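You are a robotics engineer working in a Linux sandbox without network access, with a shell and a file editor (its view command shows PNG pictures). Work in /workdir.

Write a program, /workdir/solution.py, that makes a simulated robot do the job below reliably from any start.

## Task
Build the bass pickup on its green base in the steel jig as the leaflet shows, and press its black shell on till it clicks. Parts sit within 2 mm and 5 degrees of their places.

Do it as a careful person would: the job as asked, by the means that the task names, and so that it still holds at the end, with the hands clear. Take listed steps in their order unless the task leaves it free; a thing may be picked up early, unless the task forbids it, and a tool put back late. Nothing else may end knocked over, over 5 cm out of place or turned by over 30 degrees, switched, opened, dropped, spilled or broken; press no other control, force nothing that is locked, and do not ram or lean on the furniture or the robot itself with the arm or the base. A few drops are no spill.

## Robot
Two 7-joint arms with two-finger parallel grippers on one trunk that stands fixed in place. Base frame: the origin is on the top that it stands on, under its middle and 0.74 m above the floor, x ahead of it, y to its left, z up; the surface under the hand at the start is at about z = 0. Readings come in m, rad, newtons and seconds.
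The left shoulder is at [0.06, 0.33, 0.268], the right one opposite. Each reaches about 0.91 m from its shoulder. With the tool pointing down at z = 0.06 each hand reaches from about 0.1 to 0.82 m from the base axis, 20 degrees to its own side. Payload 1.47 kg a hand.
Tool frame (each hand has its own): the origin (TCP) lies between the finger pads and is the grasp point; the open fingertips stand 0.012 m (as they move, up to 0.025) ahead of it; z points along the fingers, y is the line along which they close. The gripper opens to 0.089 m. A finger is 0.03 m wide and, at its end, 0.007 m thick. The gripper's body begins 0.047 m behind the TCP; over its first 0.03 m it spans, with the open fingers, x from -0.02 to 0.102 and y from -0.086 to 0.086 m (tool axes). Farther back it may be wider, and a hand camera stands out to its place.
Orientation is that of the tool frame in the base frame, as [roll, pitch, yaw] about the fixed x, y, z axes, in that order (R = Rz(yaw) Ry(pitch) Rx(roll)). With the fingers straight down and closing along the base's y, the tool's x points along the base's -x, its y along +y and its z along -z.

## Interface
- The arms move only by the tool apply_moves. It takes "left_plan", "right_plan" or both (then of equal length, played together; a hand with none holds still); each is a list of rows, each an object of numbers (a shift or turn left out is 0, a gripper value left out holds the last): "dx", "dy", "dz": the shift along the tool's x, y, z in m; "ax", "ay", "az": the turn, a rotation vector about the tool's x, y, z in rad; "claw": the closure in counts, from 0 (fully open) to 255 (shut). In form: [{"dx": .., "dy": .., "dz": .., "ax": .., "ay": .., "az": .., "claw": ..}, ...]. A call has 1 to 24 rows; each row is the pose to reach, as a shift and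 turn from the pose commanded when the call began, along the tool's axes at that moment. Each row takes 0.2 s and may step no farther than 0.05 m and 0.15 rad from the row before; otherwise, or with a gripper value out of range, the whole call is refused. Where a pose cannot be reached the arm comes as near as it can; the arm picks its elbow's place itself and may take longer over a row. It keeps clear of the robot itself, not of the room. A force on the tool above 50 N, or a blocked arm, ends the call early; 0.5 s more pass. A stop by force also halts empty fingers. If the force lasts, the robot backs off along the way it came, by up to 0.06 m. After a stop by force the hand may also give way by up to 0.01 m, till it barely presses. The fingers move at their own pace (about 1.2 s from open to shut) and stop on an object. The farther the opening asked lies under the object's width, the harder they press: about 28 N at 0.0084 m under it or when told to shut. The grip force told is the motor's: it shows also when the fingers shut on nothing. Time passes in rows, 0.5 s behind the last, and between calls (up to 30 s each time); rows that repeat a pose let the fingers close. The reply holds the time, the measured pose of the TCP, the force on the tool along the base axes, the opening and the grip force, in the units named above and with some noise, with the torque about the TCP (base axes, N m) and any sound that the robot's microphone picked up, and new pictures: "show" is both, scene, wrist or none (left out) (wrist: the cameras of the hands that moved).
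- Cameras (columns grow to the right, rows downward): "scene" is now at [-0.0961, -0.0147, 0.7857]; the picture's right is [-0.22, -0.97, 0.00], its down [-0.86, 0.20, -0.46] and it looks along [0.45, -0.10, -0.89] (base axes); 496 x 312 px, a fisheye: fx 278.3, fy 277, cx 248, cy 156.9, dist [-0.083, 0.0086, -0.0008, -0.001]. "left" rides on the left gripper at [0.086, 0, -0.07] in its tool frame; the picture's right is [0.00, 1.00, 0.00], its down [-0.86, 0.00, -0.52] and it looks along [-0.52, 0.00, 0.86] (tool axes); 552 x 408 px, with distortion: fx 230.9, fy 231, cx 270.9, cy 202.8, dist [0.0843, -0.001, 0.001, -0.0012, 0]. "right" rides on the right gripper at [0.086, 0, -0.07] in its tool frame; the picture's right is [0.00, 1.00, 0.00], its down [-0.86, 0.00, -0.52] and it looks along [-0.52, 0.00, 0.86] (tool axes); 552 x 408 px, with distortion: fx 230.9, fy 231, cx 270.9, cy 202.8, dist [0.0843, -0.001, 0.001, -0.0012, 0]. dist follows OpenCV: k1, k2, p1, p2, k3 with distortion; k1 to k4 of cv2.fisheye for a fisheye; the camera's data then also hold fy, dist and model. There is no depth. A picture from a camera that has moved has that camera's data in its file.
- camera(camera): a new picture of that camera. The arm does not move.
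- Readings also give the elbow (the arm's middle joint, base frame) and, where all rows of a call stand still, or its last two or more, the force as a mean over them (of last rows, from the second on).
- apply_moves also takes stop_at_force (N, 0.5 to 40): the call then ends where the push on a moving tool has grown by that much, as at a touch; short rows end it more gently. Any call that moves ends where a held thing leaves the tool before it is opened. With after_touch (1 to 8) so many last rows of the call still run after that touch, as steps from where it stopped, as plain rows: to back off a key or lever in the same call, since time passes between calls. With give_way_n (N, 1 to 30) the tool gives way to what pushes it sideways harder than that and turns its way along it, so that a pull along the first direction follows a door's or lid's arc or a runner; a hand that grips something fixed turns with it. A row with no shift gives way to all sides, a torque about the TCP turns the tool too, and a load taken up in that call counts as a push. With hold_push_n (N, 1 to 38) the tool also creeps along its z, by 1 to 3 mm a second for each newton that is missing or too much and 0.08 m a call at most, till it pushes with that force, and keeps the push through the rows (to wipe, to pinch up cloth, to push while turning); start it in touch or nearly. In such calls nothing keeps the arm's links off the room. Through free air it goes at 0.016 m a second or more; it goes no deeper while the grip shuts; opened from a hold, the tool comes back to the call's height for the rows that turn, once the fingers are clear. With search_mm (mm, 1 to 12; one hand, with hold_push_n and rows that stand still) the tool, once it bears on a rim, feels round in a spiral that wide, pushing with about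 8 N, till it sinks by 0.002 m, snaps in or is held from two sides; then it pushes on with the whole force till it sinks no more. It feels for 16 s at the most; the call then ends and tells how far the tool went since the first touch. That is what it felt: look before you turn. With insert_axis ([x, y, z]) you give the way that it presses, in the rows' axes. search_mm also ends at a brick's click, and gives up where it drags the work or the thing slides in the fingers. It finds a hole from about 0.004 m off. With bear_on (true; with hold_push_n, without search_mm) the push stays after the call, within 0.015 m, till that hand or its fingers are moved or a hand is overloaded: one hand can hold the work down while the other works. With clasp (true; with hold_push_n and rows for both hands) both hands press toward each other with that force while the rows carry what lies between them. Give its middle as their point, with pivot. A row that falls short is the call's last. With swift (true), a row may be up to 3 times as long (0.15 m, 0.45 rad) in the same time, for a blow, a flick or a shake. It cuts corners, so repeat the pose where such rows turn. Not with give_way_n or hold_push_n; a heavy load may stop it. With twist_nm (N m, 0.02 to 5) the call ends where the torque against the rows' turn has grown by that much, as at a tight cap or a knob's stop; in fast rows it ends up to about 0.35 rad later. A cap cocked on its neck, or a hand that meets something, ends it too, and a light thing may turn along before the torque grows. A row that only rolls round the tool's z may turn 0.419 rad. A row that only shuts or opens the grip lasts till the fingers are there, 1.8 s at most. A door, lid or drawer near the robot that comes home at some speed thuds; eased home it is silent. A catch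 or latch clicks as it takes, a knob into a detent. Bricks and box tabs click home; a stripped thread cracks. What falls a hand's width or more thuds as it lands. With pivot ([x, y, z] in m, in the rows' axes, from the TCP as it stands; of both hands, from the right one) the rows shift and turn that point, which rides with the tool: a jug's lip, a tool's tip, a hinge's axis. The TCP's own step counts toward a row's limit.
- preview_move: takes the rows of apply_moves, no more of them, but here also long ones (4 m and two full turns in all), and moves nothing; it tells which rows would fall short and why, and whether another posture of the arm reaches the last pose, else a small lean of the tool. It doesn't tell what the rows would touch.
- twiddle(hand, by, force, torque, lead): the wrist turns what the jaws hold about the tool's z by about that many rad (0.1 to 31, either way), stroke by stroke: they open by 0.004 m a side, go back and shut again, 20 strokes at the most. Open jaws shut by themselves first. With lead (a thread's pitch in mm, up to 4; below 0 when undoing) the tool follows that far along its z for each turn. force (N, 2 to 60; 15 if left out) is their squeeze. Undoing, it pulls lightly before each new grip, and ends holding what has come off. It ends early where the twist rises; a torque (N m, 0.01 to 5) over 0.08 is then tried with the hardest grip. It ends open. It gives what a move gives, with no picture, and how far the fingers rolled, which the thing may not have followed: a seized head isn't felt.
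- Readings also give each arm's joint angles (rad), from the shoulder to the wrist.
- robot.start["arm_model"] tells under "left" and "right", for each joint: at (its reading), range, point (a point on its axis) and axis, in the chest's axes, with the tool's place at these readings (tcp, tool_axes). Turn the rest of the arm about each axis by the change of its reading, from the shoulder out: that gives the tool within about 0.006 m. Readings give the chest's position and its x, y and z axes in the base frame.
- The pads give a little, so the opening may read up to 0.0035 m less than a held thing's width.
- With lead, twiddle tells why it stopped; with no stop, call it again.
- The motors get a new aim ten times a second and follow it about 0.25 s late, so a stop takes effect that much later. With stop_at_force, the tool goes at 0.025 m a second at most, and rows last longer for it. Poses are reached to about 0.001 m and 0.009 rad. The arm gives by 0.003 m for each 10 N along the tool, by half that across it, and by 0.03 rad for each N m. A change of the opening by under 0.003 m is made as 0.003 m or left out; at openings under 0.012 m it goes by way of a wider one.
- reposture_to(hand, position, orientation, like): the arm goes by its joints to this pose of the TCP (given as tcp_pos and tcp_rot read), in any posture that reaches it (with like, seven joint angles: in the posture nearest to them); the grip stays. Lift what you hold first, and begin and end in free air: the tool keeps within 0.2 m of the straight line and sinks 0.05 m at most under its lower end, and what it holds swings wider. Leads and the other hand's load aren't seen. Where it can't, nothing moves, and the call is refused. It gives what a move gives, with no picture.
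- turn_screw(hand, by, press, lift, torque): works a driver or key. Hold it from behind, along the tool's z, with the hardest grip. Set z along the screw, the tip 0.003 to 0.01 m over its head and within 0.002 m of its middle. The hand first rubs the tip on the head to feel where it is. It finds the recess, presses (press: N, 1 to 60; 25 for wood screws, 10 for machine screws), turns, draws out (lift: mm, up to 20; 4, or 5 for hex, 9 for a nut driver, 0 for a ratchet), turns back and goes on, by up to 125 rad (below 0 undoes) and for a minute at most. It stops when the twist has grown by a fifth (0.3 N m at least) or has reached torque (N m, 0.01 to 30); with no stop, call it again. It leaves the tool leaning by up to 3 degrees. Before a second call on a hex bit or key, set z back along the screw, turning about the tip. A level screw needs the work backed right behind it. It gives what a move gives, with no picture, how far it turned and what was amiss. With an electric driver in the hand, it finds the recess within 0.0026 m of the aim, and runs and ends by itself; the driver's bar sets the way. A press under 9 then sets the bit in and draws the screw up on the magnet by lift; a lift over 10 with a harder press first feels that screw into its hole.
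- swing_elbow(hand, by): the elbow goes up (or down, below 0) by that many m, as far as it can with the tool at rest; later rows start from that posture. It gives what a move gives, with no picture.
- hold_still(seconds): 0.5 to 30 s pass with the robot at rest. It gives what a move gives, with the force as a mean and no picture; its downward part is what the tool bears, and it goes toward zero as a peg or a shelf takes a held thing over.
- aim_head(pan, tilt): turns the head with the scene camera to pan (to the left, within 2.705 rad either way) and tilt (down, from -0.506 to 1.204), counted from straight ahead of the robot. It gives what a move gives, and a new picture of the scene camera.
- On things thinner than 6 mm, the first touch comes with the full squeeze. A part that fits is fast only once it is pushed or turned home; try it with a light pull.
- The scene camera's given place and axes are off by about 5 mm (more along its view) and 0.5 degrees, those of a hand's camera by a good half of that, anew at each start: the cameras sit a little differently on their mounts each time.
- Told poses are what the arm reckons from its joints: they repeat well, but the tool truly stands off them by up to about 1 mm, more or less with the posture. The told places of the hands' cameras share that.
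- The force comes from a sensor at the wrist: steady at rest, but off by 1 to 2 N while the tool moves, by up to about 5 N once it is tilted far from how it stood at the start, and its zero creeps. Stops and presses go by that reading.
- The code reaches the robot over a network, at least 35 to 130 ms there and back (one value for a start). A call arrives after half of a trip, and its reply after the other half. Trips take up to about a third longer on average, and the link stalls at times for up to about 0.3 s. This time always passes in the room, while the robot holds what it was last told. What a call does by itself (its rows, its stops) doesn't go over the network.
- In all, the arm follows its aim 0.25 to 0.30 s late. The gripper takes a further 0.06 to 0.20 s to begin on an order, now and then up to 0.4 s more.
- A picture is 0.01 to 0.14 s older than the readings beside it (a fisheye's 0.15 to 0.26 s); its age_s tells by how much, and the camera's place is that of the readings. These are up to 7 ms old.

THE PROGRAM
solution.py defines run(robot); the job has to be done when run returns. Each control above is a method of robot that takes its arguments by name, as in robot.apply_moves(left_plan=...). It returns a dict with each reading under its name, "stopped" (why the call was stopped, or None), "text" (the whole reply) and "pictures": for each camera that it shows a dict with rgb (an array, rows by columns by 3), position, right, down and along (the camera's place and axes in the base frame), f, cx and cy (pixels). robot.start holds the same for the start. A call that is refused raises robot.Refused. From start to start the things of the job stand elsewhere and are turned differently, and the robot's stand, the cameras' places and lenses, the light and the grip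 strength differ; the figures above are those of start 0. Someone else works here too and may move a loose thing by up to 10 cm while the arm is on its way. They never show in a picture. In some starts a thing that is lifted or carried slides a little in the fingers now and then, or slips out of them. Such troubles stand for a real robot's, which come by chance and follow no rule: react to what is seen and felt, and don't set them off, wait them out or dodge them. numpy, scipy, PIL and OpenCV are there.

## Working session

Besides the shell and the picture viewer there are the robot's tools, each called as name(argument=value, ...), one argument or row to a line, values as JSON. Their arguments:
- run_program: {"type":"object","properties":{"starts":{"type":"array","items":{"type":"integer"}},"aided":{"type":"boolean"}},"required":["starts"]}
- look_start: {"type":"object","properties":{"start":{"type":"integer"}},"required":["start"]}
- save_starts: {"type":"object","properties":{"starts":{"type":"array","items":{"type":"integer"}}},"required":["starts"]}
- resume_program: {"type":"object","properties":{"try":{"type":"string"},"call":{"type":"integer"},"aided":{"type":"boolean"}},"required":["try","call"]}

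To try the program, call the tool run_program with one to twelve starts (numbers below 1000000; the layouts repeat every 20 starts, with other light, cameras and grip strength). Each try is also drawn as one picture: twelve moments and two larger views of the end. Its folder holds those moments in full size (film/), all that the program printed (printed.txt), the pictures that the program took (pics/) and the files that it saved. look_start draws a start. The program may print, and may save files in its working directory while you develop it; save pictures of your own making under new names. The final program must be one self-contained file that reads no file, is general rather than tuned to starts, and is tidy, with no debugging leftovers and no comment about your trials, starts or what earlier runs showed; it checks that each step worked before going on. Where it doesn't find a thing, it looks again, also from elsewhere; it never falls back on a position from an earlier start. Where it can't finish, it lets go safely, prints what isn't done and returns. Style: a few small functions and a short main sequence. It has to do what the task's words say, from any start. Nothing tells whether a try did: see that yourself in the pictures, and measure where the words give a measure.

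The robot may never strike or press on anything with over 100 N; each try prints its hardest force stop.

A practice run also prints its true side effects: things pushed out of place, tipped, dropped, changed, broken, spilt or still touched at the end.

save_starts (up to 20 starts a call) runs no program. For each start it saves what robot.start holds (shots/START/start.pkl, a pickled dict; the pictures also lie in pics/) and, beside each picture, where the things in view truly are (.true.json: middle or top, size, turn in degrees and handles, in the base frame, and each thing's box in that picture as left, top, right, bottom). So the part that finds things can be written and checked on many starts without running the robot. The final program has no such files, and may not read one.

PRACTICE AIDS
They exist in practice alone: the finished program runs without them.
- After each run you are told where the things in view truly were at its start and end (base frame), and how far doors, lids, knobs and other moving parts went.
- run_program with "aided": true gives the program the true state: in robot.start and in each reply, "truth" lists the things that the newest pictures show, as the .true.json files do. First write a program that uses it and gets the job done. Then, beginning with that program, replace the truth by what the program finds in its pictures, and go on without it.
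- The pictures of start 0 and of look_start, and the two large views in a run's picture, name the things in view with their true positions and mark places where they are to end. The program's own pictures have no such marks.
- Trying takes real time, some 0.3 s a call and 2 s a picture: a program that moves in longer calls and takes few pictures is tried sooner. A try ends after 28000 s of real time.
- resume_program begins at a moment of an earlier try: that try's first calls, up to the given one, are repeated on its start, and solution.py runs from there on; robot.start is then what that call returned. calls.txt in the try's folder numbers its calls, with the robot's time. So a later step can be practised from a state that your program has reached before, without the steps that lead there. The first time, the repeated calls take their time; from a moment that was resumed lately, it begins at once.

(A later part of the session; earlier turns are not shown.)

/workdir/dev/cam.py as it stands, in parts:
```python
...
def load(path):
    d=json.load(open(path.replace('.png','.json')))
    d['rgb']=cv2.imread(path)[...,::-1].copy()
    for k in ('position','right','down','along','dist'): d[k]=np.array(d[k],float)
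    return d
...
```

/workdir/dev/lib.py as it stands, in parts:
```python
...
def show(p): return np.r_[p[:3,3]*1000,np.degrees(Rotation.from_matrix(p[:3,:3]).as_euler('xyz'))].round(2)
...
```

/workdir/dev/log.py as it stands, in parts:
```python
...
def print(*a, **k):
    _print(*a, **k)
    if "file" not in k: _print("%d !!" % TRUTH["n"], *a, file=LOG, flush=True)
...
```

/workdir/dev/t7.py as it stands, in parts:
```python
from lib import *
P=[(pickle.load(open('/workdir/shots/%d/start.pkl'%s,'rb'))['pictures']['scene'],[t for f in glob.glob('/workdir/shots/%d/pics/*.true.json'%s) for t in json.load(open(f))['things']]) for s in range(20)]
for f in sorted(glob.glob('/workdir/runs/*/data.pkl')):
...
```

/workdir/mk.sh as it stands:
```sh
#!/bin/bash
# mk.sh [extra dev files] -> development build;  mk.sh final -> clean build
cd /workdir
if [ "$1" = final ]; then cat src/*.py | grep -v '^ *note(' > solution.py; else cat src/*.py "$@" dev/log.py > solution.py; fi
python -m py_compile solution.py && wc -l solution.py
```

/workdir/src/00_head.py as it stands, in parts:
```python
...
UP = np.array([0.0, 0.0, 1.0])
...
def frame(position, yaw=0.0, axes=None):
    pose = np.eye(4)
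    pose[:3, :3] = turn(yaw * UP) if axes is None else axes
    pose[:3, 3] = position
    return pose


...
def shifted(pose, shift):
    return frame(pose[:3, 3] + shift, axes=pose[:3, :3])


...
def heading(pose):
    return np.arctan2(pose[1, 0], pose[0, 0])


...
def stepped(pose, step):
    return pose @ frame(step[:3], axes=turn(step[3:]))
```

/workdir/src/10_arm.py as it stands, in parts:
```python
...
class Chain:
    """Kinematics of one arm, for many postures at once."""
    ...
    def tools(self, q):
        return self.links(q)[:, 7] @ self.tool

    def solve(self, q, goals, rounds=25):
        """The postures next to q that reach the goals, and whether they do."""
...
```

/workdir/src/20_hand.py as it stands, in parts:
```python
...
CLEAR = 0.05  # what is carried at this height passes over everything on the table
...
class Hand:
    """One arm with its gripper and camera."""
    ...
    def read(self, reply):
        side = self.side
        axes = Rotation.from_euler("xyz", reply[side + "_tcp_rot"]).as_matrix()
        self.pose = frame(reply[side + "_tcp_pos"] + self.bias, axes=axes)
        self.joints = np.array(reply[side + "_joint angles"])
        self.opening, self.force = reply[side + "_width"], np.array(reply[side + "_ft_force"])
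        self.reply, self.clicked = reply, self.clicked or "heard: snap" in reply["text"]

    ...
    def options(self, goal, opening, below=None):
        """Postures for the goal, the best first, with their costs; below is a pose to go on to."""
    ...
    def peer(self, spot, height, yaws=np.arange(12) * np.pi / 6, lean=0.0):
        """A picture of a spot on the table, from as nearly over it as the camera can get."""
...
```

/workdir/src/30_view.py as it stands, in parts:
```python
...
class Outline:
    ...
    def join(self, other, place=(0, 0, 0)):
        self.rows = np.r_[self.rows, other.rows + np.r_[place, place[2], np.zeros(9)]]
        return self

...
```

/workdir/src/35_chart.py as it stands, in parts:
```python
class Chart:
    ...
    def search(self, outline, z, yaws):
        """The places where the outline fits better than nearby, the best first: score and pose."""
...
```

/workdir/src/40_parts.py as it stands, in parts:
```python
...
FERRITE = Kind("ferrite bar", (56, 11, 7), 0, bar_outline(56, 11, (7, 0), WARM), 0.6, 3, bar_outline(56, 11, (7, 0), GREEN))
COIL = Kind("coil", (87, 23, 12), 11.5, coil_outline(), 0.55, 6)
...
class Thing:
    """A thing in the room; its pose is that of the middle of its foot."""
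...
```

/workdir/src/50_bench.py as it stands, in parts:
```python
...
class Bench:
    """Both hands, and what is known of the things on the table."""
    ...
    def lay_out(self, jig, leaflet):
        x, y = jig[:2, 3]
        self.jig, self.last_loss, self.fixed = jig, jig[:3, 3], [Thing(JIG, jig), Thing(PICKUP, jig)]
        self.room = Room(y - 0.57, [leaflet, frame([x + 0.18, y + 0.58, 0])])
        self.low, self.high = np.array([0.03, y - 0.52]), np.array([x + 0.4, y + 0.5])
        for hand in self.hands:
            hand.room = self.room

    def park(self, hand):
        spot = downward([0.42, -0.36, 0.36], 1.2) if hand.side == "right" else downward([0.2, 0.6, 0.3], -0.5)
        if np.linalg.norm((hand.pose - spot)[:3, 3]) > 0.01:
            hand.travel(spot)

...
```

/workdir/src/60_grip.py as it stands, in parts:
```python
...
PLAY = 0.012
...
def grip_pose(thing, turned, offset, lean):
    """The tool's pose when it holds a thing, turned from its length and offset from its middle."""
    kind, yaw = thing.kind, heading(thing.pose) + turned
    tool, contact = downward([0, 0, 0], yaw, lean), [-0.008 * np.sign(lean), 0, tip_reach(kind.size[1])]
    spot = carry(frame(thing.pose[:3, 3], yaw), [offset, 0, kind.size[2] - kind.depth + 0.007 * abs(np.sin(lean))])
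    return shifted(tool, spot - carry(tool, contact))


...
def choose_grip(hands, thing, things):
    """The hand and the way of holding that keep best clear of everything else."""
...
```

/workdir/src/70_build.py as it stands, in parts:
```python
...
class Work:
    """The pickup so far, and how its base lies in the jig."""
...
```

```bash
cd /workdir && ./mk.sh && cat > dev/sum.py <<'E'
import sys,glob,re
# compact digest of runs
for d in sorted(glob.glob('/workdir/runs/%s*'%sys.argv[1]),key=lambda d:int(d.split('start')[-1])):
    try: L=open(d+'/log.txt').read().split('\n')
    except OSError: print(d,'no log'); continue
    out=[]; step=None; ev=[]
    for l in L:
        w=l.split()
        if len(w)<2: continue
        k=w[1]
        if k=='STEP': step=w[2]; out.append('\n' if step in('5',) else '|'); out.append(step+':')
        elif k=='touch': out.append('t%.1f'%float(w[2]))
        elif k=='press': out.append('p%.1f%s'%(float(w[2]),'*' if w[3]=='True' else ''))
        elif k=='search': out.append('S%.1f'%float(w[2]))
        elif k=='in' and float(w[2])-float(w[3])>1.5: out.append('in+%.1f'%(float(w[2])-float(w[3])))
        elif k=='placed': out.append('m'+l.split('> ')[1].split()[0][1:])
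        elif k=='load' and float(l.split('> ')[1].split()[0])<0.4: out.append('LOAD'+l.split('> ')[1].split()[0])
        elif k in('!!','opening','lost','put') or k=='HEARD' and 'snap' not in l: ev.append('   [%s] %s'%(step,l[:int(sys.argv[2]) if len(sys.argv)>2 else 200]))
    print(d.split('/')[-1],' '.join(out).replace(': ',':').replace('\n ','\n   ')); 
    if ev: print('\n'.join(ev[:14]))
E
python dev/sum.py 014
```

```text
1196 solution.py
014_start0 LOAD0.30 in+1.8 t1.4 m.38 LOAD0.28 in+2.4 S14.6 t-0.1 m.47 t1.7 m.68 in+3.2 S21.1 t-0.1 m.58 t-0.1 m.84 LOAD0.37 m.56 m.52 LOAD0.29 m.70 m.66 LOAD0.35 LOAD0.23 m.63 m.69 LOAD0.22 m.52 LOAD0.38 LOAD0.33 m.49 in+19.8 S16.0 t1.5 t0.6 t0.3 m.88
   [None] 66 !! the keeper bar is no longer at [0.348 0.267 0.014]
   [None] 123 !! the coil is no longer under the hand
   [None] 126   lost
```

run_program(
  starts=[4,5,6,7,8,9,10,11],
  aided=true,
)

```text
start 4: the program ran to its end; ended at 294 s after 185 calls; force stops 0; side effects: none; picture: runs/023_start4/film.png
truly, at the start (base frame, m): ferrite bar middle [0.274, 0.149, 0.018], turned -108.0 degrees; keeper bar middle [0.327, 0.132, 0.018], turned -108.0 degrees; keeper bar middle [0.379, 0.115, 0.018], turned -108.0 degrees; pickup coil middle [0.234, -0.168, 0.006], turned -4.0 degrees; pickup coil middle [0.132, 0.004, 0.006], turned -76.0 degrees; pole piece middle [0.466, -0.355, 0.008], turned 15.0 degrees; pole piece middle [0.459, -0.452, 0.008], turned -163.0 degrees; pole piece middle [0.336, -0.159, 0.008], turned 41.0 degrees; pole piece middle [0.419, 0.027, 0.008], turned 178.0 degrees; pole piece middle [0.317, -0.214, 0.008], turned -159.0 degrees; pickup shell middle [0.385, -0.061, 0.011], turned -91.0 degrees; leaflet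 middle [0.623, -0.069, 0.133], turned -89.0 degrees; pole stand middle [0.416, -0.26, 0.006], turned -90.0 degrees; pickup base middle [0.291, -0.06, 0.023], turned -90.0 degrees; ribbed board middle [0.327, 0.132, 0.007], turned -108.0 degrees
truly, at the end (base frame, m): ferrite bar middle [0.292, -0.059, 0.019], turned -90.0 degrees; keeper bar middle [0.28, -0.059, 0.019], turned -91.0 degrees; keeper bar middle [0.304, -0.06, 0.019], turned -90.0 degrees; pickup coil middle [0.234, -0.168, 0.006], turned -4.0 degrees; pickup coil middle [0.132, 0.004, 0.006], turned -76.0 degrees; pole piece middle [0.466, -0.355, 0.008], turned 15.0 degrees; pole piece middle [0.459, -0.452, 0.008], turned -163.0 degrees; pole piece middle [0.336, -0.159, 0.008], turned 41.0 degrees; pole piece middle [0.239, -0.236, 0.008], turned -118.0 degrees; pole piece middle [0.223, -0.008, 0.008], turned -7.0 degrees; pole piece middle [0.317, -0.214, 0.008], turned -159.0 degrees; pole piece middle [0.155, -0.255, 0.008], turned -156.0 degrees; pickup shell middle [0.385, -0.061, 0.011], turned -91.0 degrees; chrome plate middle [0.366, 0.56, 0.035], turned -90.0 degrees; pole stand middle [0.416, -0.26, 0.006], turned -90.0 degrees; scrap tray middle [0.366, 0.36, 0.014], turned -90.0 degrees
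the left hand has no free way to [0.13  0.004 0.081]
the left hand has no free way to [0.131 0.005 0.081]
the left hand has no free way to [0.131 0.005 0.081]
the left hand has no free way to [0.131 0.005 0.081]
the left hand has no free way to [0.131 0.004 0.081]
the coil could not be put in; not done: coil, coil, pole piece, pole piece, pole piece, pole piece, pole piece, pole piece, pole piece, pole piece, shell
calls 185 pics 62 cpu 45

start 5: the program ran to its end; ended at 341 s after 233 calls; force stops 0; side effects: none; picture: runs/023_start5/film.png
truly, at the start (base frame, m): ferrite bar middle [0.176, 0.283, 0.018], turned -119.0 degrees; keeper bar middle [0.224, 0.256, 0.018], turned -119.0 degrees; keeper bar middle [0.272, 0.229, 0.018], turned -119.0 degrees; pickup coil middle [0.102, -0.046, 0.006], turned 59.0 degrees; pickup coil middle [0.249, -0.177, 0.006], turned 15.0 degrees; pole piece middle [0.253, -0.1, 0.008], turned -173.0 degrees; pole piece middle [0.338, -0.019, 0.008], turned -127.0 degrees; pole piece middle [0.346, -0.266, 0.008], turned 49.0 degrees; pole piece middle [0.244, -0.067, 0.008], turned 84.0 degrees; pickup shell middle [0.385, 0.076, 0.011], turned 136.0 degrees; leaflet middle [0.567, 0.012, 0.133], turned -89.0 degrees; scrap tray middle [0.316, 0.46, 0.014], turned -90.0 degrees; pole stand middle [0.366, -0.16, 0.006], turned -90.0 degrees; dome knob middle [0.316, 0.608, 0.053], turned -90.0 degrees; knurled nut middle [0.316, 0.608, 0.039], turned -90.0 degrees; pickup base middle [0.241, 0.04, 0.023], turned -90.0 degrees
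truly, at the end (base frame, m): ferrite bar middle [0.176, 0.283, 0.018], turned -119.0 degrees; keeper bar middle [0.253, 0.039, 0.019], turned 90.0 degrees; keeper bar middle [0.228, 0.039, 0.019], turned 90.0 degrees; pickup coil middle [0.102, -0.046, 0.006], turned 59.0 degrees; pickup coil middle [0.249, -0.177, 0.006], turned 15.0 degrees; pole piece middle [0.219, 0.134, 0.008], turned 22.0 degrees; pole piece middle [0.346, -0.266, 0.008], turned 49.0 degrees; pole piece middle [0.1, -0.193, 0.008], turned 99.0 degrees; pickup shell middle [0.385, 0.076, 0.011], turned 136.0 degrees; scrap tray middle [0.316, 0.46, 0.014], turned -90.0 degrees; pole stand middle [0.366, -0.16, 0.006], turned -90.0 degrees; leaflet middle [0.59, 0.66, 0.133], turned -90.0 degrees
the keeper bar is not in the fingers
the keeper bar is no longer at [0.236 0.214 0.014]
the keeper bar is not in the fingers
the left hand has no free way to [0.18  0.293 0.097]
the left hand has no free way to [0.18  0.291 0.097]
the left hand has no free way to [0.18  0.292 0.097]
the left hand has no free way to [0.181 0.292 0.097]
the left hand has no free way to [0.179 0.291 0.097]
the ferrite bar could not be put in; not done: ferrite bar, coil, coil, pole piece, pole piece, pole piece, pole piece, pole piece, pole piece, pole piece, pole piece, shell
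calls 193 pics 72 cpu 69

start 6: the program ran to its end; ended at 584 s after 386 calls; force stops 0; side effects: none; picture: runs/023_start6/film.png
truly, at the start (base frame, m): ferrite bar middle [0.309, 0.161, 0.018], turned -78.0 degrees; keeper bar middle [0.363, 0.173, 0.018], turned -78.0 degrees; keeper bar middle [0.417, 0.184, 0.018], turned -78.0 degrees; pickup coil middle [0.279, -0.215, 0.006], turned 77.0 degrees; pickup coil middle [0.189, -0.084, 0.006], turned -122.0 degrees; pole piece middle [0.357, -0.117, 0.008], turned -50.0 degrees; pole piece middle [0.364, -0.027, 0.008], turned 24.0 degrees; pole piece middle [0.467, -0.33, 0.008], turned -110.0 degrees; pickup shell middle [0.421, -0.006, 0.011], turned 103.0 degrees; leaflet middle [0.599, -0.053, 0.133], turned -96.0 degrees; ribbed board middle [0.363, 0.173, 0.007], turned -78.0 degrees; pickup base middle [0.291, -0.01, 0.023], turned -90.0 degrees; pole stand middle [0.416, -0.21, 0.006], turned -90.0 degrees; scrap tray middle [0.366, 0.41, 0.014], turned -90.0 degrees
truly, at the end (base frame, m): ferrite bar middle [0.292, -0.009, 0.018], turned 90.0 degrees; keeper bar middle [0.303, -0.009, 0.018], turned 90.0 degrees; keeper bar middle [0.28, -0.009, 0.018], turned 90.0 degrees; pickup coil middle [0.304, -0.009, 0.028], turned 90.0 degrees; pickup coil middle [0.28, -0.009, 0.028], turned 90.0 degrees; pole piece middle [0.304, 0.0, 0.03], turned -113.0 degrees; pole piece middle [0.304, 0.019, 0.03], turned 90.0 degrees; pole piece middle [0.304, -0.037, 0.03], turned 48.0 degrees; pole piece middle [0.28, -0.019, 0.03], turned 108.0 degrees; pole piece middle [0.279, 0.019, 0.03], turned 164.0 degrees; pickup shell middle [0.291, -0.009, 0.026], turned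 90.0 degrees; rusty plate middle [0.366, 0.8, 0.019], turned 0.0 degrees; pole stand middle [0.416, -0.21, 0.006], turned -90.0 degrees; scrap tray middle [0.366, 0.41, 0.014], turned -90.0 degrees; plate rest middle [0.366, 0.8, 0.009], turned -90.0 degrees; leaflet middle [0.599, -0.053, 0.133], turned -96.0 degrees
calls 386 pics 105 cpu 50

start 7: the program ran to its end; ended at 703 s after 469 calls; force stops 0; side effects: none; picture: runs/023_start7/film.png
truly, at the start (base frame, m): ferrite bar middle [0.262, 0.15, 0.018], turned -82.0 degrees; keeper bar middle [0.316, 0.158, 0.018], turned -82.0 degrees; keeper bar middle [0.371, 0.165, 0.018], turned -82.0 degrees; pickup coil middle [0.438, -0.078, 0.006], turned -7.0 degrees; pickup coil middle [0.413, 0.046, 0.006], turned 14.0 degrees; pole piece middle [0.482, -0.181, 0.008], turned -103.0 degrees; pole piece middle [0.483, 0.067, 0.008], turned 116.0 degrees; pole piece middle [0.367, -0.049, 0.008], turned -31.0 degrees; pole piece middle [0.322, -0.268, 0.008], turned -11.0 degrees; pickup shell middle [0.251, -0.174, 0.011], turned 42.0 degrees; pole stand middle [0.416, -0.21, 0.006], turned -90.0 degrees; leaflet middle [0.619, -0.031, 0.133], turned -88.0 degrees; ribbed board middle [0.316, 0.158, 0.007], turned -82.0 degrees; pickup base middle [0.291, -0.01, 0.023], turned -90.0 degrees; scrap tray middle [0.366, 0.41, 0.014], turned -90.0 degrees
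truly, at the end (base frame, m): pickup coil middle [0.303, -0.01, 0.028], turned 90.0 degrees; pickup coil middle [0.279, -0.01, 0.028], turned -90.0 degrees; pole piece middle [0.303, -0.019, 0.03], turned 69.0 degrees; pole piece middle [0.279, -0.038, 0.03], turned 107.0 degrees; pole piece middle [0.279, 0.019, 0.03], turned -177.0 degrees; pole piece middle [0.303, -0.038, 0.03], turned -158.0 degrees; pole piece middle [0.303, 0.0, 0.03], turned -45.0 degrees; pole piece middle [0.28, 0.0, 0.03], turned 147.0 degrees; pole piece middle [0.28, -0.019, 0.03], turned 56.0 degrees; pole piece middle [0.304, 0.019, 0.03], turned -84.0 degrees; pickup shell middle [0.291, -0.01, 0.026], turned -90.0 degrees; rusty plate middle [0.366, 0.8, 0.019], turned 0.0 degrees; pole stand middle [0.416, -0.21, 0.006], turned -90.0 degrees; scrap tray middle [0.366, 0.41, 0.014], turned -90.0 degrees
the ferrite bar is not in the fingers
the pole piece is not in the fingers
the lying pole piece is no longer at [0.459 0.387 0.   ]
the pole piece is no longer at [0.261 0.389 0.   ]
calls 469 pics 132 cpu 67

start 8: the program ran to its end; ended at 294 s after 190 calls; force stops 0; side effects: none; picture: runs/023_start8/film.png
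truly, at the start (base frame, m): ferrite bar middle [0.241, 0.278, 0.018], turned -117.0 degrees; keeper bar middle [0.29, 0.254, 0.018], turned -117.0 degrees; keeper bar middle [0.339, 0.229, 0.018], turned -117.0 degrees; pickup coil middle [0.136, -0.002, 0.006], turned -85.0 degrees; pickup coil middle [0.264, -0.21, 0.006], turned -165.0 degrees; pole piece middle [0.207, 0.133, 0.008], turned 121.0 degrees; pole piece middle [0.356, -0.092, 0.008], turned 33.0 degrees; pole piece middle [0.331, -0.126, 0.008], turned -52.0 degrees; pole piece middle [0.352, -0.243, 0.008], turned -10.0 degrees; pole piece middle [0.481, -0.172, 0.008], turned 105.0 degrees; pole piece middle [0.486, -0.247, 0.008], turned -94.0 degrees; pickup shell middle [0.439, -0.006, 0.011], turned -30.0 degrees; pole stand middle [0.416, -0.16, 0.006], turned -90.0 degrees; pickup base middle [0.291, 0.04, 0.023], turned -90.0 degrees; leaflet middle [0.62, 0.103, 0.133], turned -87.0 degrees; ribbed board middle [0.29, 0.254, 0.007], turned -117.0 degrees
truly, at the end (base frame, m): ferrite bar middle [0.291, 0.04, 0.019], turned 90.0 degrees; keeper bar middle [0.28, 0.04, 0.019], turned 90.0 degrees; keeper bar middle [0.303, 0.04, 0.019], turned 90.0 degrees; pickup coil middle [0.136, -0.002, 0.006], turned -85.0 degrees; pickup coil middle [0.205, -0.221, 0.006], turned -165.0 degrees; pole piece middle [0.331, -0.126, 0.008], turned -52.0 degrees; pole piece middle [0.352, -0.243, 0.008], turned -10.0 degrees; pole piece middle [0.171, -0.084, 0.008], turned 23.0 degrees; pole piece middle [0.486, -0.247, 0.008], turned -94.0 degrees; pickup shell middle [0.439, -0.006, 0.011], turned -30.0 degrees; scrap tray middle [0.366, 0.46, 0.014], turned -90.0 degrees; pole stand middle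 [0.416, -0.16, 0.006], turned -90.0 degrees; rusty plate middle [0.366, 0.85, 0.019], turned 0.0 degrees; plate rest middle [0.366, 0.85, 0.009], turned -90.0 degrees
the coil is no longer under the hand
the left hand has no free way to [ 0.135 -0.002  0.081]
the left hand has no free way to [ 0.135 -0.003  0.081]
the left hand has no free way to [ 0.135 -0.003  0.081]
the left hand has no free way to [ 0.134 -0.002  0.081]
the coil could not be put in; not done: coil, coil, pole piece, pole piece, pole piece, pole piece, pole piece, pole piece, pole piece, pole piece, shell
calls 190 pics 65 cpu 45

start 9: the program ran to its end; ended at 587 s after 382 calls; force stops 0; side effects: none; picture: runs/023_start9/film.png
truly, at the start (base frame, m): ferrite bar middle [0.219, 0.189, 0.018], turned -105.0 degrees; keeper bar middle [0.273, 0.175, 0.018], turned -105.0 degrees; keeper bar middle [0.326, 0.161, 0.018], turned -105.0 degrees; pickup coil middle [0.17, -0.053, 0.006], turned -24.0 degrees; pickup coil middle [0.418, -0.379, 0.006], turned -6.0 degrees; pole piece middle [0.403, 0.035, 0.008], turned -56.0 degrees; pole piece middle [0.297, -0.2, 0.008], turned -34.0 degrees; pole piece middle [0.427, -0.094, 0.008], turned 44.0 degrees; pole piece middle [0.415, -0.039, 0.008], turned -41.0 degrees; pole piece middle [0.537, -0.236, 0.008], turned 113.0 degrees; pole piece middle [0.337, -0.146, 0.008], turned 3.0 degrees; pole piece middle [0.385, -0.019, 0.008], turned -136.0 degrees; pole piece middle [0.366, 0.022, 0.008], turned 77.0 degrees; pickup shell middle [0.172, -0.235, 0.011], turned 34.0 degrees; pole stand middle [0.416, -0.26, 0.006], turned -90.0 degrees; leaflet middle [0.618, 0.014, 0.133], turned -92.0 degrees
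truly, at the end (base frame, m): ferrite bar middle [0.292, -0.06, 0.018], turned -90.0 degrees; keeper bar middle [0.279, -0.06, 0.018], turned -90.0 degrees; keeper bar middle [0.304, -0.06, 0.018], turned 90.0 degrees; pickup coil middle [0.303, -0.06, 0.028], turned 90.0 degrees; pole piece middle [0.279, -0.051, 0.03], turned 89.0 degrees; pole piece middle [0.279, -0.031, 0.03], turned -76.0 degrees; pole piece middle [0.279, -0.089, 0.03], turned -16.0 degrees; pole piece middle [0.303, -0.032, 0.03], turned -152.0 degrees; pole piece middle [0.28, -0.07, 0.03], turned 44.0 degrees; pickup shell middle [0.291, -0.06, 0.026], turned 90.0 degrees; chrome plate middle [0.366, 0.56, 0.035], turned -90.0 degrees; rusty plate middle [0.366, 0.75, 0.019], turned 0.0 degrees; pole stand middle [0.416, -0.26, 0.006], turned -90.0 degrees; scrap tray middle [0.366, 0.36, 0.014], turned -90.0 degrees
the lying pole piece is no longer at [0.458 0.333 0.   ]
calls 382 pics 106 cpu 53

start 10: the program ran to its end; ended at 638 s after 418 calls; force stops 0; side effects: none; picture: runs/023_start10/film.png
truly, at the start (base frame, m): ferrite bar middle [0.294, 0.215, 0.018], turned -73.0 degrees; keeper bar middle [0.346, 0.231, 0.018], turned -73.0 degrees; keeper bar middle [0.399, 0.247, 0.018], turned -73.0 degrees; pickup coil middle [0.409, 0.021, 0.006], turned 157.0 degrees; pickup coil middle [0.163, -0.08, 0.006], turned -91.0 degrees; pole piece middle [0.508, -0.222, 0.008], turned -161.0 degrees; pole piece middle [0.304, -0.07, 0.008], turned -103.0 degrees; pole piece middle [0.478, -0.211, 0.008], turned -74.0 degrees; pole piece middle [0.373, -0.042, 0.008], turned -18.0 degrees; pole piece middle [0.514, -0.177, 0.008], turned 29.0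 degrees; pickup shell middle [0.163, 0.03, 0.011], turned 106.0 degrees; leaflet middle [0.601, 0.083, 0.133], turned -99.0 degrees; ribbed board middle [0.346, 0.231, 0.007], turned -73.0 degrees; pole stand middle [0.416, -0.16, 0.006], turned -90.0 degrees; pickup base middle [0.291, 0.04, 0.023], turned -90.0 degrees; scrap tray middle [0.366, 0.46, 0.014], turned -90.0 degrees
truly, at the end (base frame, m): pickup coil middle [0.303, 0.04, 0.028], turned -90.0 degrees; pickup coil middle [0.28, 0.04, 0.028], turned -90.0 degrees; pole piece middle [0.28, 0.05, 0.03], turned 128.0 degrees; pole piece middle [0.303, 0.031, 0.03], turned -16.0 degrees; pole piece middle [0.304, 0.012, 0.03], turned -15.0 degrees; pole piece middle [0.304, 0.069, 0.03], turned -74.0 degrees; pole piece middle [0.28, 0.069, 0.03], turned -164.0 degrees; pole piece middle [0.303, 0.05, 0.03], turned 16.0 degrees; pole piece middle [0.28, 0.012, 0.03], turned 77.0 degrees; pole piece middle [0.28, 0.031, 0.03], turned -122.0 degrees; pickup shell middle [0.291, 0.04, 0.026], turned 90.0 degrees; scrap tray middle [0.366, 0.46, 0.014], turned -90.0 degrees; pole stand middle [0.416, -0.16, 0.006], turned -90.0 degrees; rusty plate middle [0.366, 0.85, 0.019], turned 0.0 degrees
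the shell is no longer under the hand
calls 418 pics 113 cpu 63

start 11: the program ran to its end; ended at 1271 s after 705 calls; force stops 0; side effects: none; picture: runs/023_start11/film.png
truly, at the start (base frame, m): ferrite bar middle [0.268, 0.154, 0.018], turned -100.0 degrees; keeper bar middle [0.322, 0.145, 0.018], turned -100.0 degrees; keeper bar middle [0.376, 0.135, 0.018], turned -100.0 degrees; pickup coil middle [0.169, -0.055, 0.006], turned -4.0 degrees; pickup coil middle [0.288, -0.202, 0.006], turned -68.0 degrees; pole piece middle [0.357, -0.031, 0.008], turned 138.0 degrees; pole piece middle [0.314, -0.34, 0.008], turned -114.0 degrees; pole piece middle [0.471, -0.032, 0.008], turned -162.0 degrees; pole piece middle [0.308, -0.28, 0.008], turned -143.0 degrees; pole piece middle [0.354, -0.186, 0.008], turned -36.0 degrees; pickup shell middle [0.385, 0.292, 0.011], turned 175.0 degrees; leaflet middle [0.616, -0.068, 0.133], turned -88.0 degrees; pickup base middle [0.291, -0.01, 0.023], turned -90.0 degrees; ribbed board middle [0.322, 0.145, 0.007], turned -100.0 degrees; pole stand middle [0.416, -0.21, 0.006], turned -90.0 degrees; scrap tray middle [0.366, 0.41, 0.014], turned -90.0 degrees
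truly, at the end (base frame, m): ferrite bar middle [0.268, 0.154, 0.018], turned -100.0 degrees; keeper bar middle [0.28, -0.009, 0.019], turned 90.0 degrees; keeper bar middle [0.303, -0.01, 0.019], turned 90.0 degrees; pickup coil middle [0.169, -0.055, 0.006], turned -4.0 degrees; pickup coil middle [0.288, -0.202, 0.006], turned -68.0 degrees; pole piece middle [0.21, 0.048, 0.008], turned 91.0 degrees; pole piece middle [0.218, -0.341, 0.008], turned 133.0 degrees; pole piece middle [0.129, -0.178, 0.008], turned 159.0 degrees; pole piece middle [0.314, -0.34, 0.008], turned -114.0 degrees; pole piece middle [0.308, -0.28, 0.008], turned -143.0 degrees; pole piece middle [0.354, -0.186, 0.008], turned -36.0 degrees; pickup shell middle [0.385, 0.292, 0.011], turned 175.0 degrees; chrome plate middle [0.366, 0.61, 0.035], turned -90.0 degrees; rusty plate middle [0.366, 0.8, 0.019], turned 0.0 degrees; pole stand middle [0.416, -0.21, 0.006], turned -90.0 degrees; scrap tray middle [0.366, 0.41, 0.014], turned -90.0 degrees
the keeper bar is not in the fingers
no keeper bar was found within reach
no keeper bar was found within reach
no keeper bar was found within reach
no keeper bar was found within reach
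the keeper bar could not be put in; not done: keeper bar, ferrite bar, coil, coil, pole piece, pole piece, pole piece, pole piece, pole piece, pole piece, pole piece, pole piece, shell
calls 705 pics 187 cpu 257
```

```bash
cd /workdir && python dev/sum.py 023
```

```text
023_start4 | 0:in+2.7 S15.5 t-0.1 m.85 | 1:in+2.2 S14.8 t-0.3 m.75 | 2:t2.1 t-0.0 m.89 | 3:
   [3] 135 !! the left hand has no free way to [0.13  0.004 0.081]
   [3] 143   lost [([0.234, -0.168, 0.006], 0.0, -4.0, 0), ([0.132, 0.004, 0.006], 0.0, -76.0, 0)]
   [3] 145 !! the left hand has no free way to [0.131 0.005 0.081]
   [3] 153   lost [([0.234, -0.168, 0.006], 0.0, -4.0, 0), ([0.132, 0.004, 0.006], 0.0, -76.0, 0)]
   [3] 155 !! the left hand has no free way to [0.131 0.005 0.081]
   [3] 163   lost [([0.234, -0.168, 0.006], 0.0, -4.0, 0), ([0.132, 0.004, 0.006], 0.0, -76.0, 0)]
   [3] 165 !! the left hand has no free way to [0.131 0.005 0.081]
   [3] 173   lost [([0.234, -0.168, 0.006], 0.0, -4.0, 0), ([0.132, 0.004, 0.006], 0.0, -76.0, 0)]
   [3] 175 !! the left hand has no free way to [0.131 0.004 0.081]
   [3] 183   lost [([0.234, -0.168, 0.006], 0.0, -4.0, 0), ([0.132, 0.004, 0.006], 0.0, -76.0, 0)]
   [3] 183 !! the coil could not be put in; not done: coil, coil, pole piece, pole piece, pole piece, pole piece, pole piece, pole piece, pole piece, pole piece, shell
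023_start5 | 0:in+2.0 S14.7 t-0.2 m.73 | 1:t-0.3 m.60 | 2:
   [1] 83   opening 0.00 <234.1 194.2 81.2|178.5 -24.2 -109.9> stopped (left hand): the held thing left the tool; the commanded pose is now the measured one
   [1] 83 !! the keeper bar is not in the fingers
   [1] 91   lost [([0.236, 0.214, 0.015], 0.0, -114.0, 19), ([0.228, 0.039, 0.019], 0.015, 90.0, 0)]
   [1] 93 !! the keeper bar is no longer at [0.236 0.214 0.014]
   [1] 112   opening 0.00 <235.4 213.6 78.4|-180.0 -0.2 66.4> stopped in row 4 (left hand): the held thing left the tool; the commanded pose is now the measured one
   [1] 112 !! the keeper bar is not in the fingers
   [1] 120   lost [([0.245, 0.233, 0.018], 0.014, -112.0, 0), ([0.228, 0.039, 0.019], 0.015, 90.0, 0)]
   [2] 146 !! the left hand has no free way to [0.18  0.293 0.097]
   [2] 154   lost [([0.176, 0.283, 0.018], 0.014, -119.0, 0)]
   [2] 157 !! the left hand has no free way to [0.18  0.291 0.097]
   [2] 163   lost [([0.176, 0.283, 0.018], 0.014, -119.0, 0)]
   [2] 166 !! the left hand has no free way to [0.18  0.292 0.097]
   [2] 172   lost [([0.176, 0.283, 0.018], 0.014, -119.0, 0)]
   [2] 174 !! the left hand has no free way to [0.181 0.292 0.097]
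023_start6 | 0:t-0.7 m.73 | 1:in+1.7 S14.1 t-0.3 m.65 | 2:LOAD0.27 t1.6 t-0.3 m.60 | 3:t-0.1 m.61 | 4:t-0.1 m.72 
   5:m.71 | 6:m.67 | 7:in+7.1 S24.4 m.90 | 8:in+8.7 S24.1 m.80 | 9:m.62 | 10:LOAD0.36 m.62 | 11:m.58 | 12:m.78 | 13:p1.5 p0.9* p0.1* m.94
023_start7 | 0:t-0.6 m.56 | 1:in+3.1 S15.9 t-0.4 m.60 | 2:t1.6 t-0.2 m.58 | 3:t-0.2 m.53 | 4:t-0.3 m.57 
   5:m.63 | 6:m.50 | 7:m.97 | 8:m.90 | 9:m.82 | 10:m.96 | 11:m.58 | 12:m.00 | 13:p1.3 p-0.0* p0.1* m.90
   [2] 108   opening 0.00 <261.5 151.7 44.8|-180.0 0.0 97.3> stopped in row 1 (left hand): the held thing left the tool; the commanded pose is now the measured one
   [2] 108 !! the ferrite bar is not in the fingers
   [2] 117   lost [([0.269, 0.15, 0.018], 0.014, -80.0, 0)]
   [7] 253   opening 0.00 <215.0 -5.4 84.3|179.8 0.2 15.9> stopped (right hand): the held thing left the tool; the commanded pose is now the measured one
   [7] 253 !! the pole piece is not in the fingers
   [7] 261   lost [([0.212, -0.008, 0.005], 0.0, -134.0, 90)]
   [11] 354   put <160.0 -84.3 0.0|0.0 0.0 -47.2> [0.7 0.6 0.2] [0.5 -0.1 0.9] 9.30
   [12] 379 !! the lying pole piece is no longer at [0.459 0.387 0.   ]
   [12] 384 !! the pole piece is no longer at [0.261 0.389 0.   ]
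023_start8 | 0:t0.1 m.56 | 1:t0.1 m.54 | 2:t-0.1 m.63 | 3:
   [3] 138 !! the coil is no longer under the hand
   [3] 146   lost [([0.136, -0.002, 0.006], 0.0, -85.0, 0), ([0.205, -0.221, 0.006], 0.0, -165.0, 0)]
   [3] 148 !! the left hand has no free way to [ 0.135 -0.002  0.081]
   [3] 157   lost [([0.136, -0.002, 0.006], 0.0, -85.0, 0), ([0.205, -0.221, 0.006], 0.0, -165.0, 0)]
   [3] 160 !! the left hand has no free way to [ 0.135 -0.003  0.081]
   [3] 168   lost [([0.136, -0.002, 0.006], 0.0, -85.0, 0), ([0.205, -0.221, 0.006], 0.0, -165.0, 0)]
   [3] 170 !! the left hand has no free way to [ 0.135 -0.003  0.081]
   [3] 178   lost [([0.136, -0.002, 0.006], 0.0, -85.0, 0), ([0.205, -0.221, 0.006], 0.0, -165.0, 0)]
   [3] 180 !! the left hand has no free way to [ 0.134 -0.002  0.081]
   [3] 188   lost [([0.136, -0.002, 0.006], 0.0, -85.0, 0), ([0.205, -0.221, 0.006], 0.0, -165.0, 0)]
   [3] 188 !! the coil could not be put in; not done: coil, coil, pole piece, pole piece, pole piece, pole piece, pole piece, pole piece, pole piece, pole piece, shell
023_start9 | 0:t-0.1 m.82 | 1:t0.0 m.85 | 2:LOAD0.33 t-0.0 m.75 | 3:t0.3 m.74 | 4:t-0.0 m.75 
   5:m.77 | 6:m.73 | 7:m.56 | 8:in+7.6 S24.2 m.77 | 9:m.55 | 10:LOAD0.38 m.76 | 11:m.57 | 12:LOAD0.34 m.76 | 13:in+18.0 S15.5 p1.5 p0.4* p0.2* m.86
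   [10] 281 !! the lying pole piece is no longer at [0.458 0.333 0.   ]
023_start10 | 0:t-0.1 m.51 | 1:t-0.6 m.49 | 2:LOAD0.36 t1.3 t-0.5 m.56 | 3:t-0.5 m.33 | 4:t-0.1 m.51 
   5:m.88 | 6:in+8.3 S23.1 m.88 | 7:m.00 | 8:m.95 | 9:LOAD0.36 m.96 | 10:LOAD0.31 m.99 | 11:m.88 | 12:m.88 | 13:in+18.1 S15.6 p1.1 p-0.2* p-0.0* m.66
   [13] 369 !! the shell is no longer under the hand
   [13] 377   lost [([0.2, 0.113, 0.011], 0.0, 109.0, 0)]
023_start11 | 0:in+3.2 S14.9 t-0.6 m.81 | 1:
   [1] 96   opening 0.00 <303.3 -10.1 46.4|-179.9 0.1 -90.4> stopped in row 4 (left hand): the held thing left the tool; the commanded pose is now the measured one
   [1] 96 !! the keeper bar is not in the fingers
   [1] 105   lost [([0.28, -0.009, 0.019], 0.015, 90.0, 0), ([0.303, -0.01, 0.019], 0.015, 90.0, 0)]
   [1] 253 !! no keeper bar was found within reach
   [1] 261   lost [([0.28, -0.009, 0.019], 0.015, 90.0, 0), ([0.303, -0.01, 0.019], 0.015, 90.0, 0)]
   [1] 396 !! no keeper bar was found within reach
   [1] 404   lost [([0.28, -0.009, 0.019], 0.015, 90.0, 0), ([0.303, -0.01, 0.019], 0.015, 90.0, 0)]
   [1] 546 !! no keeper bar was found within reach
   [1] 554   lost [([0.28, -0.009, 0.019], 0.015, 90.0, 0), ([0.303, -0.01, 0.019], 0.015, 90.0, 0)]
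   [1] 695 !! no keeper bar was found within reach
   [1] 703   lost [([0.28, -0.009, 0.019], 0.015, 90.0, 0), ([0.303, -0.01, 0.019], 0.015, 90.0, 0)]
   [1] 703 !! the keeper bar could not be put in; not done: keeper bar, ferrite bar, coil, coil, pole piece, pole piece, pole piece, pole piece, pole piece, pole piece, pole piece, pole piece, shell
```

```bash
cd /workdir && ls dev shots | tr '\n' ' '; echo; sed -n 1,40p dev/t12.py | cut -c1-200; grep -A1 "pick " runs/023_start4/log.txt | tail -6 | cut -c1-150;  grep "pick " runs/023_start5/log.txt runs/023_start8/log.txt | tail -12 | cut -c1-150; ls runs/023_start4/*.pkl
```

```text
dev: base.py cam.py crop.py ex1.py ex10.py ex11.py ex2.py ex3.py ex4.py ex5.py ex6.py ex7.py ex8.py ex9.py geo1.py geo2.py geo3.py geofit.py kin.py last.sh lib.py log.py mont.py see.py sum.py t1.py t10.py t11.py t12.py t13.py t14.py t15.py t2.py t3.py t4.py t5.py t6.py t7.py t8.py t9.py  shots: 0 1 10 11 12 13 14 15 16 17 18 19 2 3 4 5 6 7 8 9 
from lib import *
import resource,time
P=runpics('016_start2'); M=mounts('016_start2')
def near(p,T):
    t=min(T,key=lambda t:np.linalg.norm(t['centre'][:2]-p[:2,3])); return '%s:%.0f'%(t['name'][:6].replace(' ',''),np.linalg.norm(t['centre'][:2]-p[:2,3])*1000)+('L' if t['tilt']>45 else '')
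for sel in ([n for n in P if 1<n<53],[n for n in P if 413<n<433],[248],[429],[432],[236]):
    V=[View(P[n],M[P[n]['cam']],0.089) for n in sel]; T=[t for n in sel for t in P[n]['truth']]
    C=Chart(V,(0.03,-0.48),(0.67,0.5)); t=time.time()
    for k,z in ((TRAY,0),(POLE,0),(LYING_POLE,0)):
        R=C.search(k.outline,z,[0] if k is POLE else HALF_TURN); print(sel[0],k.name,round(time.time()-t,1),resource.getrusage(0).ru_maxrss//1024,' '.join('%.2f(%s)'%(s,near(p,T)) for s,p in R[:2 if k
--
165 pick coil left <131.1 5.5 0.0|0.0 0.0 105.0> 0.91 180.00 0.00 0
165 !! the left hand has no free way to [0.131 0.005 0.081]
--
175 pick coil left <131.2 4.4 0.0|0.0 0.0 105.0> 0.92 180.00 0.00 0
175 !! the left hand has no free way to [0.131 0.004 0.081]
runs/023_start5/log.txt:156 pick ferrite bar left <174.6 282.3 14.0|0.0 0.0 60.0> 0.90 180.00 0.00 0.70
runs/023_start5/log.txt:165 pick ferrite bar left <175.4 283.6 14.0|0.0 0.0 60.0> 0.90 180.00 0.00 0.70
runs/023_start5/log.txt:174 pick ferrite bar left <175.8 283.4 14.0|0.0 0.0 60.0> 0.89 180.00 0.00 0.70
runs/023_start5/log.txt:184 pick ferrite bar left <174.3 282.0 14.0|0.0 0.0 60.0> 0.90 180.00 0.00 0.70
runs/023_start8/log.txt:51 pick keeper bar left <289.0 254.2 14.0|0.0 0.0 63.0> 0.93 0.00 0.00 0
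runs/023_start8/log.txt:75 pick keeper bar left <338.0 228.2 14.0|0.0 0.0 63.0> 0.92 0.00 0.00 0
runs/023_start8/log.txt:99 pick ferrite bar left <240.5 279.2 14.0|0.0 0.0 63.0> 0.92 0.00 0.00 -0.25
runs/023_start8/log.txt:131 pick coil left <263.5 -209.3 0.0|0.0 0.0 15.0> 0.91 180.00 0.00 0
runs/023_start8/log.txt:148 pick coil left <134.5 -2.3 0.0|0.0 0.0 96.0> 0.88 180.00 0.00 0
runs/023_start8/log.txt:160 pick coil left <135.4 -2.7 0.0|0.0 0.0 96.0> 0.87 180.00 0.00 0
runs/023_start8/log.txt:170 pick coil left <134.6 -2.8 0.0|0.0 0.0 96.0> 0.87 180.00 0.00 0
runs/023_start8/log.txt:180 pick coil left <134.3 -1.5 0.0|0.0 0.0 96.0> 0.89 180.00 0.00 0
runs/023_start4/state_100.pkl
runs/023_start4/state_133.pkl
runs/023_start4/state_50.pkl
runs/023_start4/state_75.pkl
runs/023_start4/truth.pkl
```

```bash
cd /workdir/dev && cat > fake.py <<'E'
from lib import *
import lib
KINDS = {k.name: k for k in list(vars(lib).values()) if isinstance(k, Kind)}
class Fake:
    class Refused(Exception): pass
    def __init__(s,n):
        s.start=pickle.load(open('/workdir/shots/%d/start.pkl'%n,'rb')); s.start.setdefault('text','')
        s.ch={h:Chain(s.start,h) for h in ('left','right')}; s.q={h:np.array(s.start[h+'_joint angles']) for h in s.ch}; s.w={h:0.089 for h in s.ch}; s.n=0
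    def reply(s):
        r=dict(text='',stopped=None)
        for h in s.ch:
            T=s.ch[h].tools(s.q[h][None])[0]
            r.update({h+'_tcp_pos':T[:3,3],h+'_tcp_rot':Rotation.from_matrix(T[:3,:3]).as_euler('xyz'),h+'_joint angles':s.q[h],h+'_width':s.w[h],h+'_ft_force':np.zeros(3)})
        return r
    def reposture_to(s,hand,position,orientation,like):
        q,ok=s.ch[hand].solve(np.array([like]),frame(position,axes=Rotation.from_euler('xyz',orientation).as_matrix())); s.q[hand]=q[0]; s.n+=1
        return s.reply()
    def apply_moves(s,**k):
        for h in s.ch:
            if h+'_plan' in k:
                T=s.ch[h].tools(s.q[h][None])[0]; q=s.q[h][None]
                for r in k[h+'_plan']:
                    q,ok=s.ch[h].solve(q,stepped(T,np.array([r.get(a,0) for a in ("dx","dy","dz","ax","ay","az")])),6)
                    if 'claw' in r: s.w[h]=0.089*(1-r['claw']/255)
                s.q[h]=q[0]
        return s.reply()
Hand.look=lambda s: None
def state(n,path):
    robot=Fake(n); S=pickle.load(open(path,'rb')); bench,work=Bench(robot),Work()
    for h,(jig,mount,bias) in zip(bench.hands,S['hands']): h.jig,h.mount=jig,mount
    bench.lay_out(S['jig'],S['leaflet'])
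    bench.fixed,bench.things=([Thing(KINDS[k],p,s) for k,p,s in S[n]] for n in ('fixed','things'))
    for h in bench.hands: bench.park(h)
    return robot,bench,work
E
cat > t16.py <<'E'
from fake import *
for n,kind,x in ((4,COIL,0.131),(5,FERRITE,0.176)):
    robot,bench,work=state(n,sorted(glob.glob('/workdir/runs/023_start%d/state_*.pkl'%n),key=len)[0])
    thing=min((t for t in bench.things if t.kind is kind),key=lambda t:abs(t.pose[0,3]-x))
    hand,way=choose_grip(bench.hands,thing,bench.fixed+bench.things); print(hand.side,way)
    spot=thing.pose[:3,3]
    print([bool(hand.peer(spot,0.15,[heading(thing.pose)+way[0]])) or bool(hand.peer(spot,0.15))], show(hand.pose), hand.joints)
    pose=grip_pose(thing,*way); goal=shifted(pose,CLEAR*UP)
    for op in (0.089,kind.size[1]+PLAY):
        q,c,g=hand.options(goal,op,pose); print(op,len(q),c[:3],g[:3],q[:1])
E
python t16.py
```

```text
right (0, np.float64(0.0), 0)
[True] [141.11 -34.82  80.   180.     0.   105.  ] [ 1.303 -0.273  0.     2.81   0.     0.605 -0.529]
0.089 0 [] [] []
0.035 48 [3.953 3.953 3.953] [0.001 0.001 0.001] [[ 1.364 -0.152  0.     2.689  0.     0.605 -0.469]]
left (3.141592653589793, np.float64(0.0), 0.7)
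[False] [200.   600.   300.   180.     0.   -28.65] [-1.093 -0.604  0.     2.375  0.     1.37  -1.593]
0.089 46 [5.416 5.455 5.455] [0.003 0.003 0.003] [[ 0.103 -0.762 -0.709  3.058  0.003  1.25  -2.365]]
0.023 46 [3.266 3.305 3.305] [0.024 0.024 0.024] [[ 0.103 -0.762 -0.709  3.058  0.003  1.25  -2.365]]
```

```bash
cd /workdir && cat > dev/acc.py <<'E'
import sys,glob,re,numpy as np
# per insertion: load correction, true-minus-estimate of load after correction, true offset from the seat at hover
num=lambda s:np.array(s.split(),float)
for d in sorted(glob.glob('/workdir/runs/%s*'%sys.argv[1]),key=lambda d:int(d.split('start')[-1])):
    L=open(d+'/log.txt').read().split('\n'); row=None
    for l in L:
        w=l.split()
        if len(w)<2: continue
        if w[1]=='STEP': st=w[2]
        if w[1]=='pick': side='L' if ' left ' in l else 'R'; way=' '.join(w[-2:])
        if w[1]=='load':
            m=re.search(r'<(.*?)\|(.*?)> (\S+)(?: TRUE \[(.*?)\] yaw \S+ tilt (\S+))?',l); row=[m[1],m[2].split()[1],m[3],m[4],m[5]]
        if w[1]=='miss':
            m=re.search(r'miss \[(.*?)\](?: TRUE \[(.*?)\])?',l); miss=(m[1].rsplit(' ',1)[0],m[2] and m[2].rsplit(' ',1)[0])
        if w[1]=='in':
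            high=float(w[2])-float(w[3]); big=row[3] and np.abs(num(row[3])).max()>1.9
            if high>1.5 or big or len(sys.argv)>2: print(d.split('start')[-1],st,side,way,'corr',row[0],'p',row[1],'m',row[2],'true',row[3],'tilt',row[4],'| miss',miss[0],'true',miss[1],'| in %.1f'%high)
E
python dev/acc.py 023; grep -h " base " runs/023_start{6,9,10}/log.txt | awk 'NR%8==1' | cut -c1-100
```

```text
4 0 L 0.00 0 corr 0.4 0.1 -0.3 p -0.9 m 0.80 true 0.5 1.0 -1.1 tilt 0 | miss 0.3 0.1 true -0.1 1.4 | in 2.7
4 1 L 0.00 0 corr -0.0 0.0 0.0 p -0.5 m 0.78 true 0.5 0.7 0.3 tilt 0 | miss 0.0 -0.1 true 1.3 1.5 | in 2.2
5 0 L 0.00 0 corr 0.1 -0.0 -0.1 p -0.6 m 0.69 true 0.2 1.5 -0.6 tilt 0 | miss -0.0 0.1 true -0.2 0.9 | in 2.0
6 1 L 0.00 0 corr -0.6 -0.0 0.2 p 0.1 m 0.48 true 0.4 1.2 0.8 tilt 0 | miss -0.5 0.2 true 0.7 1.1 | in 1.7
6 7 R 0 0 corr -0.8 0.0 0.2 p -0.1 m 0.57 true 0.3 1.1 0.1 tilt 0 | miss 0.4 -0.1 true 1.2 1.6 | in 7.1
6 8 R 0 0 corr -0.9 -0.0 0.2 p -0.1 m 0.79 true -0.1 0.8 0.5 tilt 0 | miss 0.4 -0.0 true 0.9 1.1 | in 8.7
7 1 L 0.00 0 corr -0.6 0.0 0.1 p 0.1 m 0.56 true 1.5 -0.2 -0.1 tilt 0 | miss -0.5 0.4 true 1.1 -0.8 | in 3.1
7 3 L 0.00 0 corr -0.3 -0.0 0.1 p 0.3 m 0.75 true 2.2 -1.0 0.6 tilt 0 | miss -0.1 -0.0 true 2.6 -0.3 | in 0.1
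7 4 L 0.00 0 corr -0.8 -0.1 0.5 p 0.2 m 0.80 true 2.1 -0.4 0.8 tilt 0 | miss -0.4 0.2 true 2.3 -0.5 | in -0.2
9 8 R 0 0 corr 0.1 -0.0 -0.0 p -0.0 m 0.68 true 0.8 0.2 0.8 tilt 0 | miss -0.5 -0.2 true 1.7 0.1 | in 7.6
9 13 R 11.04 -0.25 corr -2.1 -0.0 0.2 p 0.1 m 0.98 true 0.6 0.2 0.9 tilt 0 | miss 0.1 -0.0 true 2.5 0.1 | in 18.0
10 6 L 0 0 corr -0.7 -0.0 0.1 p -0.3 m 0.75 true -1.1 -1.3 0.4 tilt 0 | miss 0.3 0.0 true 0.1 -1.5 | in 8.3
10 13 L -11.04 0 corr 0.0 -0.0 0.1 p 0.2 m 0.77 true 0.4 -1.2 1.1 tilt 0 | miss -0.0 -0.2 true -0.3 -1.0 | in 18.1
11 0 L 0.00 0 corr -0.1 0.0 0.1 p 0.1 m 0.60 true -1.4 0.7 -0.7 tilt 0 | miss 0.5 -0.6 true -1.2 0.4 | in 3.2
63   base <-0.2 0.1 0.0|-0.0 -0.0 0.1> 0.72 TRUE [0.9 1.0 11.6] yaw -0 tilt 0
170   base <0.2 0.6 -0.0|0.0 -0.0 0.3> 0.41 TRUE [0.5 0.5 11.7] yaw -0 tilt 0
263   base <0.8 0.9 -0.0|0.0 -0.0 0.1> 0.49 TRUE [-0.4 -1.2 10.9] yaw -0 tilt 0
344   base <0.6 0.8 -0.1|0.0 -0.0 -0.2> 0.39 TRUE [-0.1 -1.0 10.9] yaw -0 tilt 0
111   base <0.0 -0.2 0.0|-0.0 0.0 0.4> 0.67 TRUE [1.2 1.0 12.1] yaw -0 tilt 0
206   base <0.2 0.7 -0.0|-0.0 -0.0 -0.0> 0.58 TRUE [-1.0 -1.1 12.0] yaw -0 tilt 0
297   base <0.7 1.1 -0.1|-0.0 -0.0 0.1> 0.40 TRUE [-1.5 -0.5 12.0] yaw -0 tilt 0
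63   base <-0.7 0.0 0.0|-0.0 -0.0 0.0> 0.70 TRUE [0.1 -1.1 11.5] yaw -0 tilt 0
167   base <-0.7 1.0 -0.0|-0.0 -0.0 0.2> 0.45 TRUE [-0.0 -2.0 11.5] yaw -0 tilt 0
261   base <0.2 0.3 -0.0|-0.0 -0.0 -0.1> 0.52 TRUE [0.2 0.3 11.8] yaw -0 tilt 0
351   base <-0.3 0.2 0.0|-0.0 -0.0 -0.3> 0.44 TRUE [0.7 0.4 11.7] yaw 0 tilt 0
```

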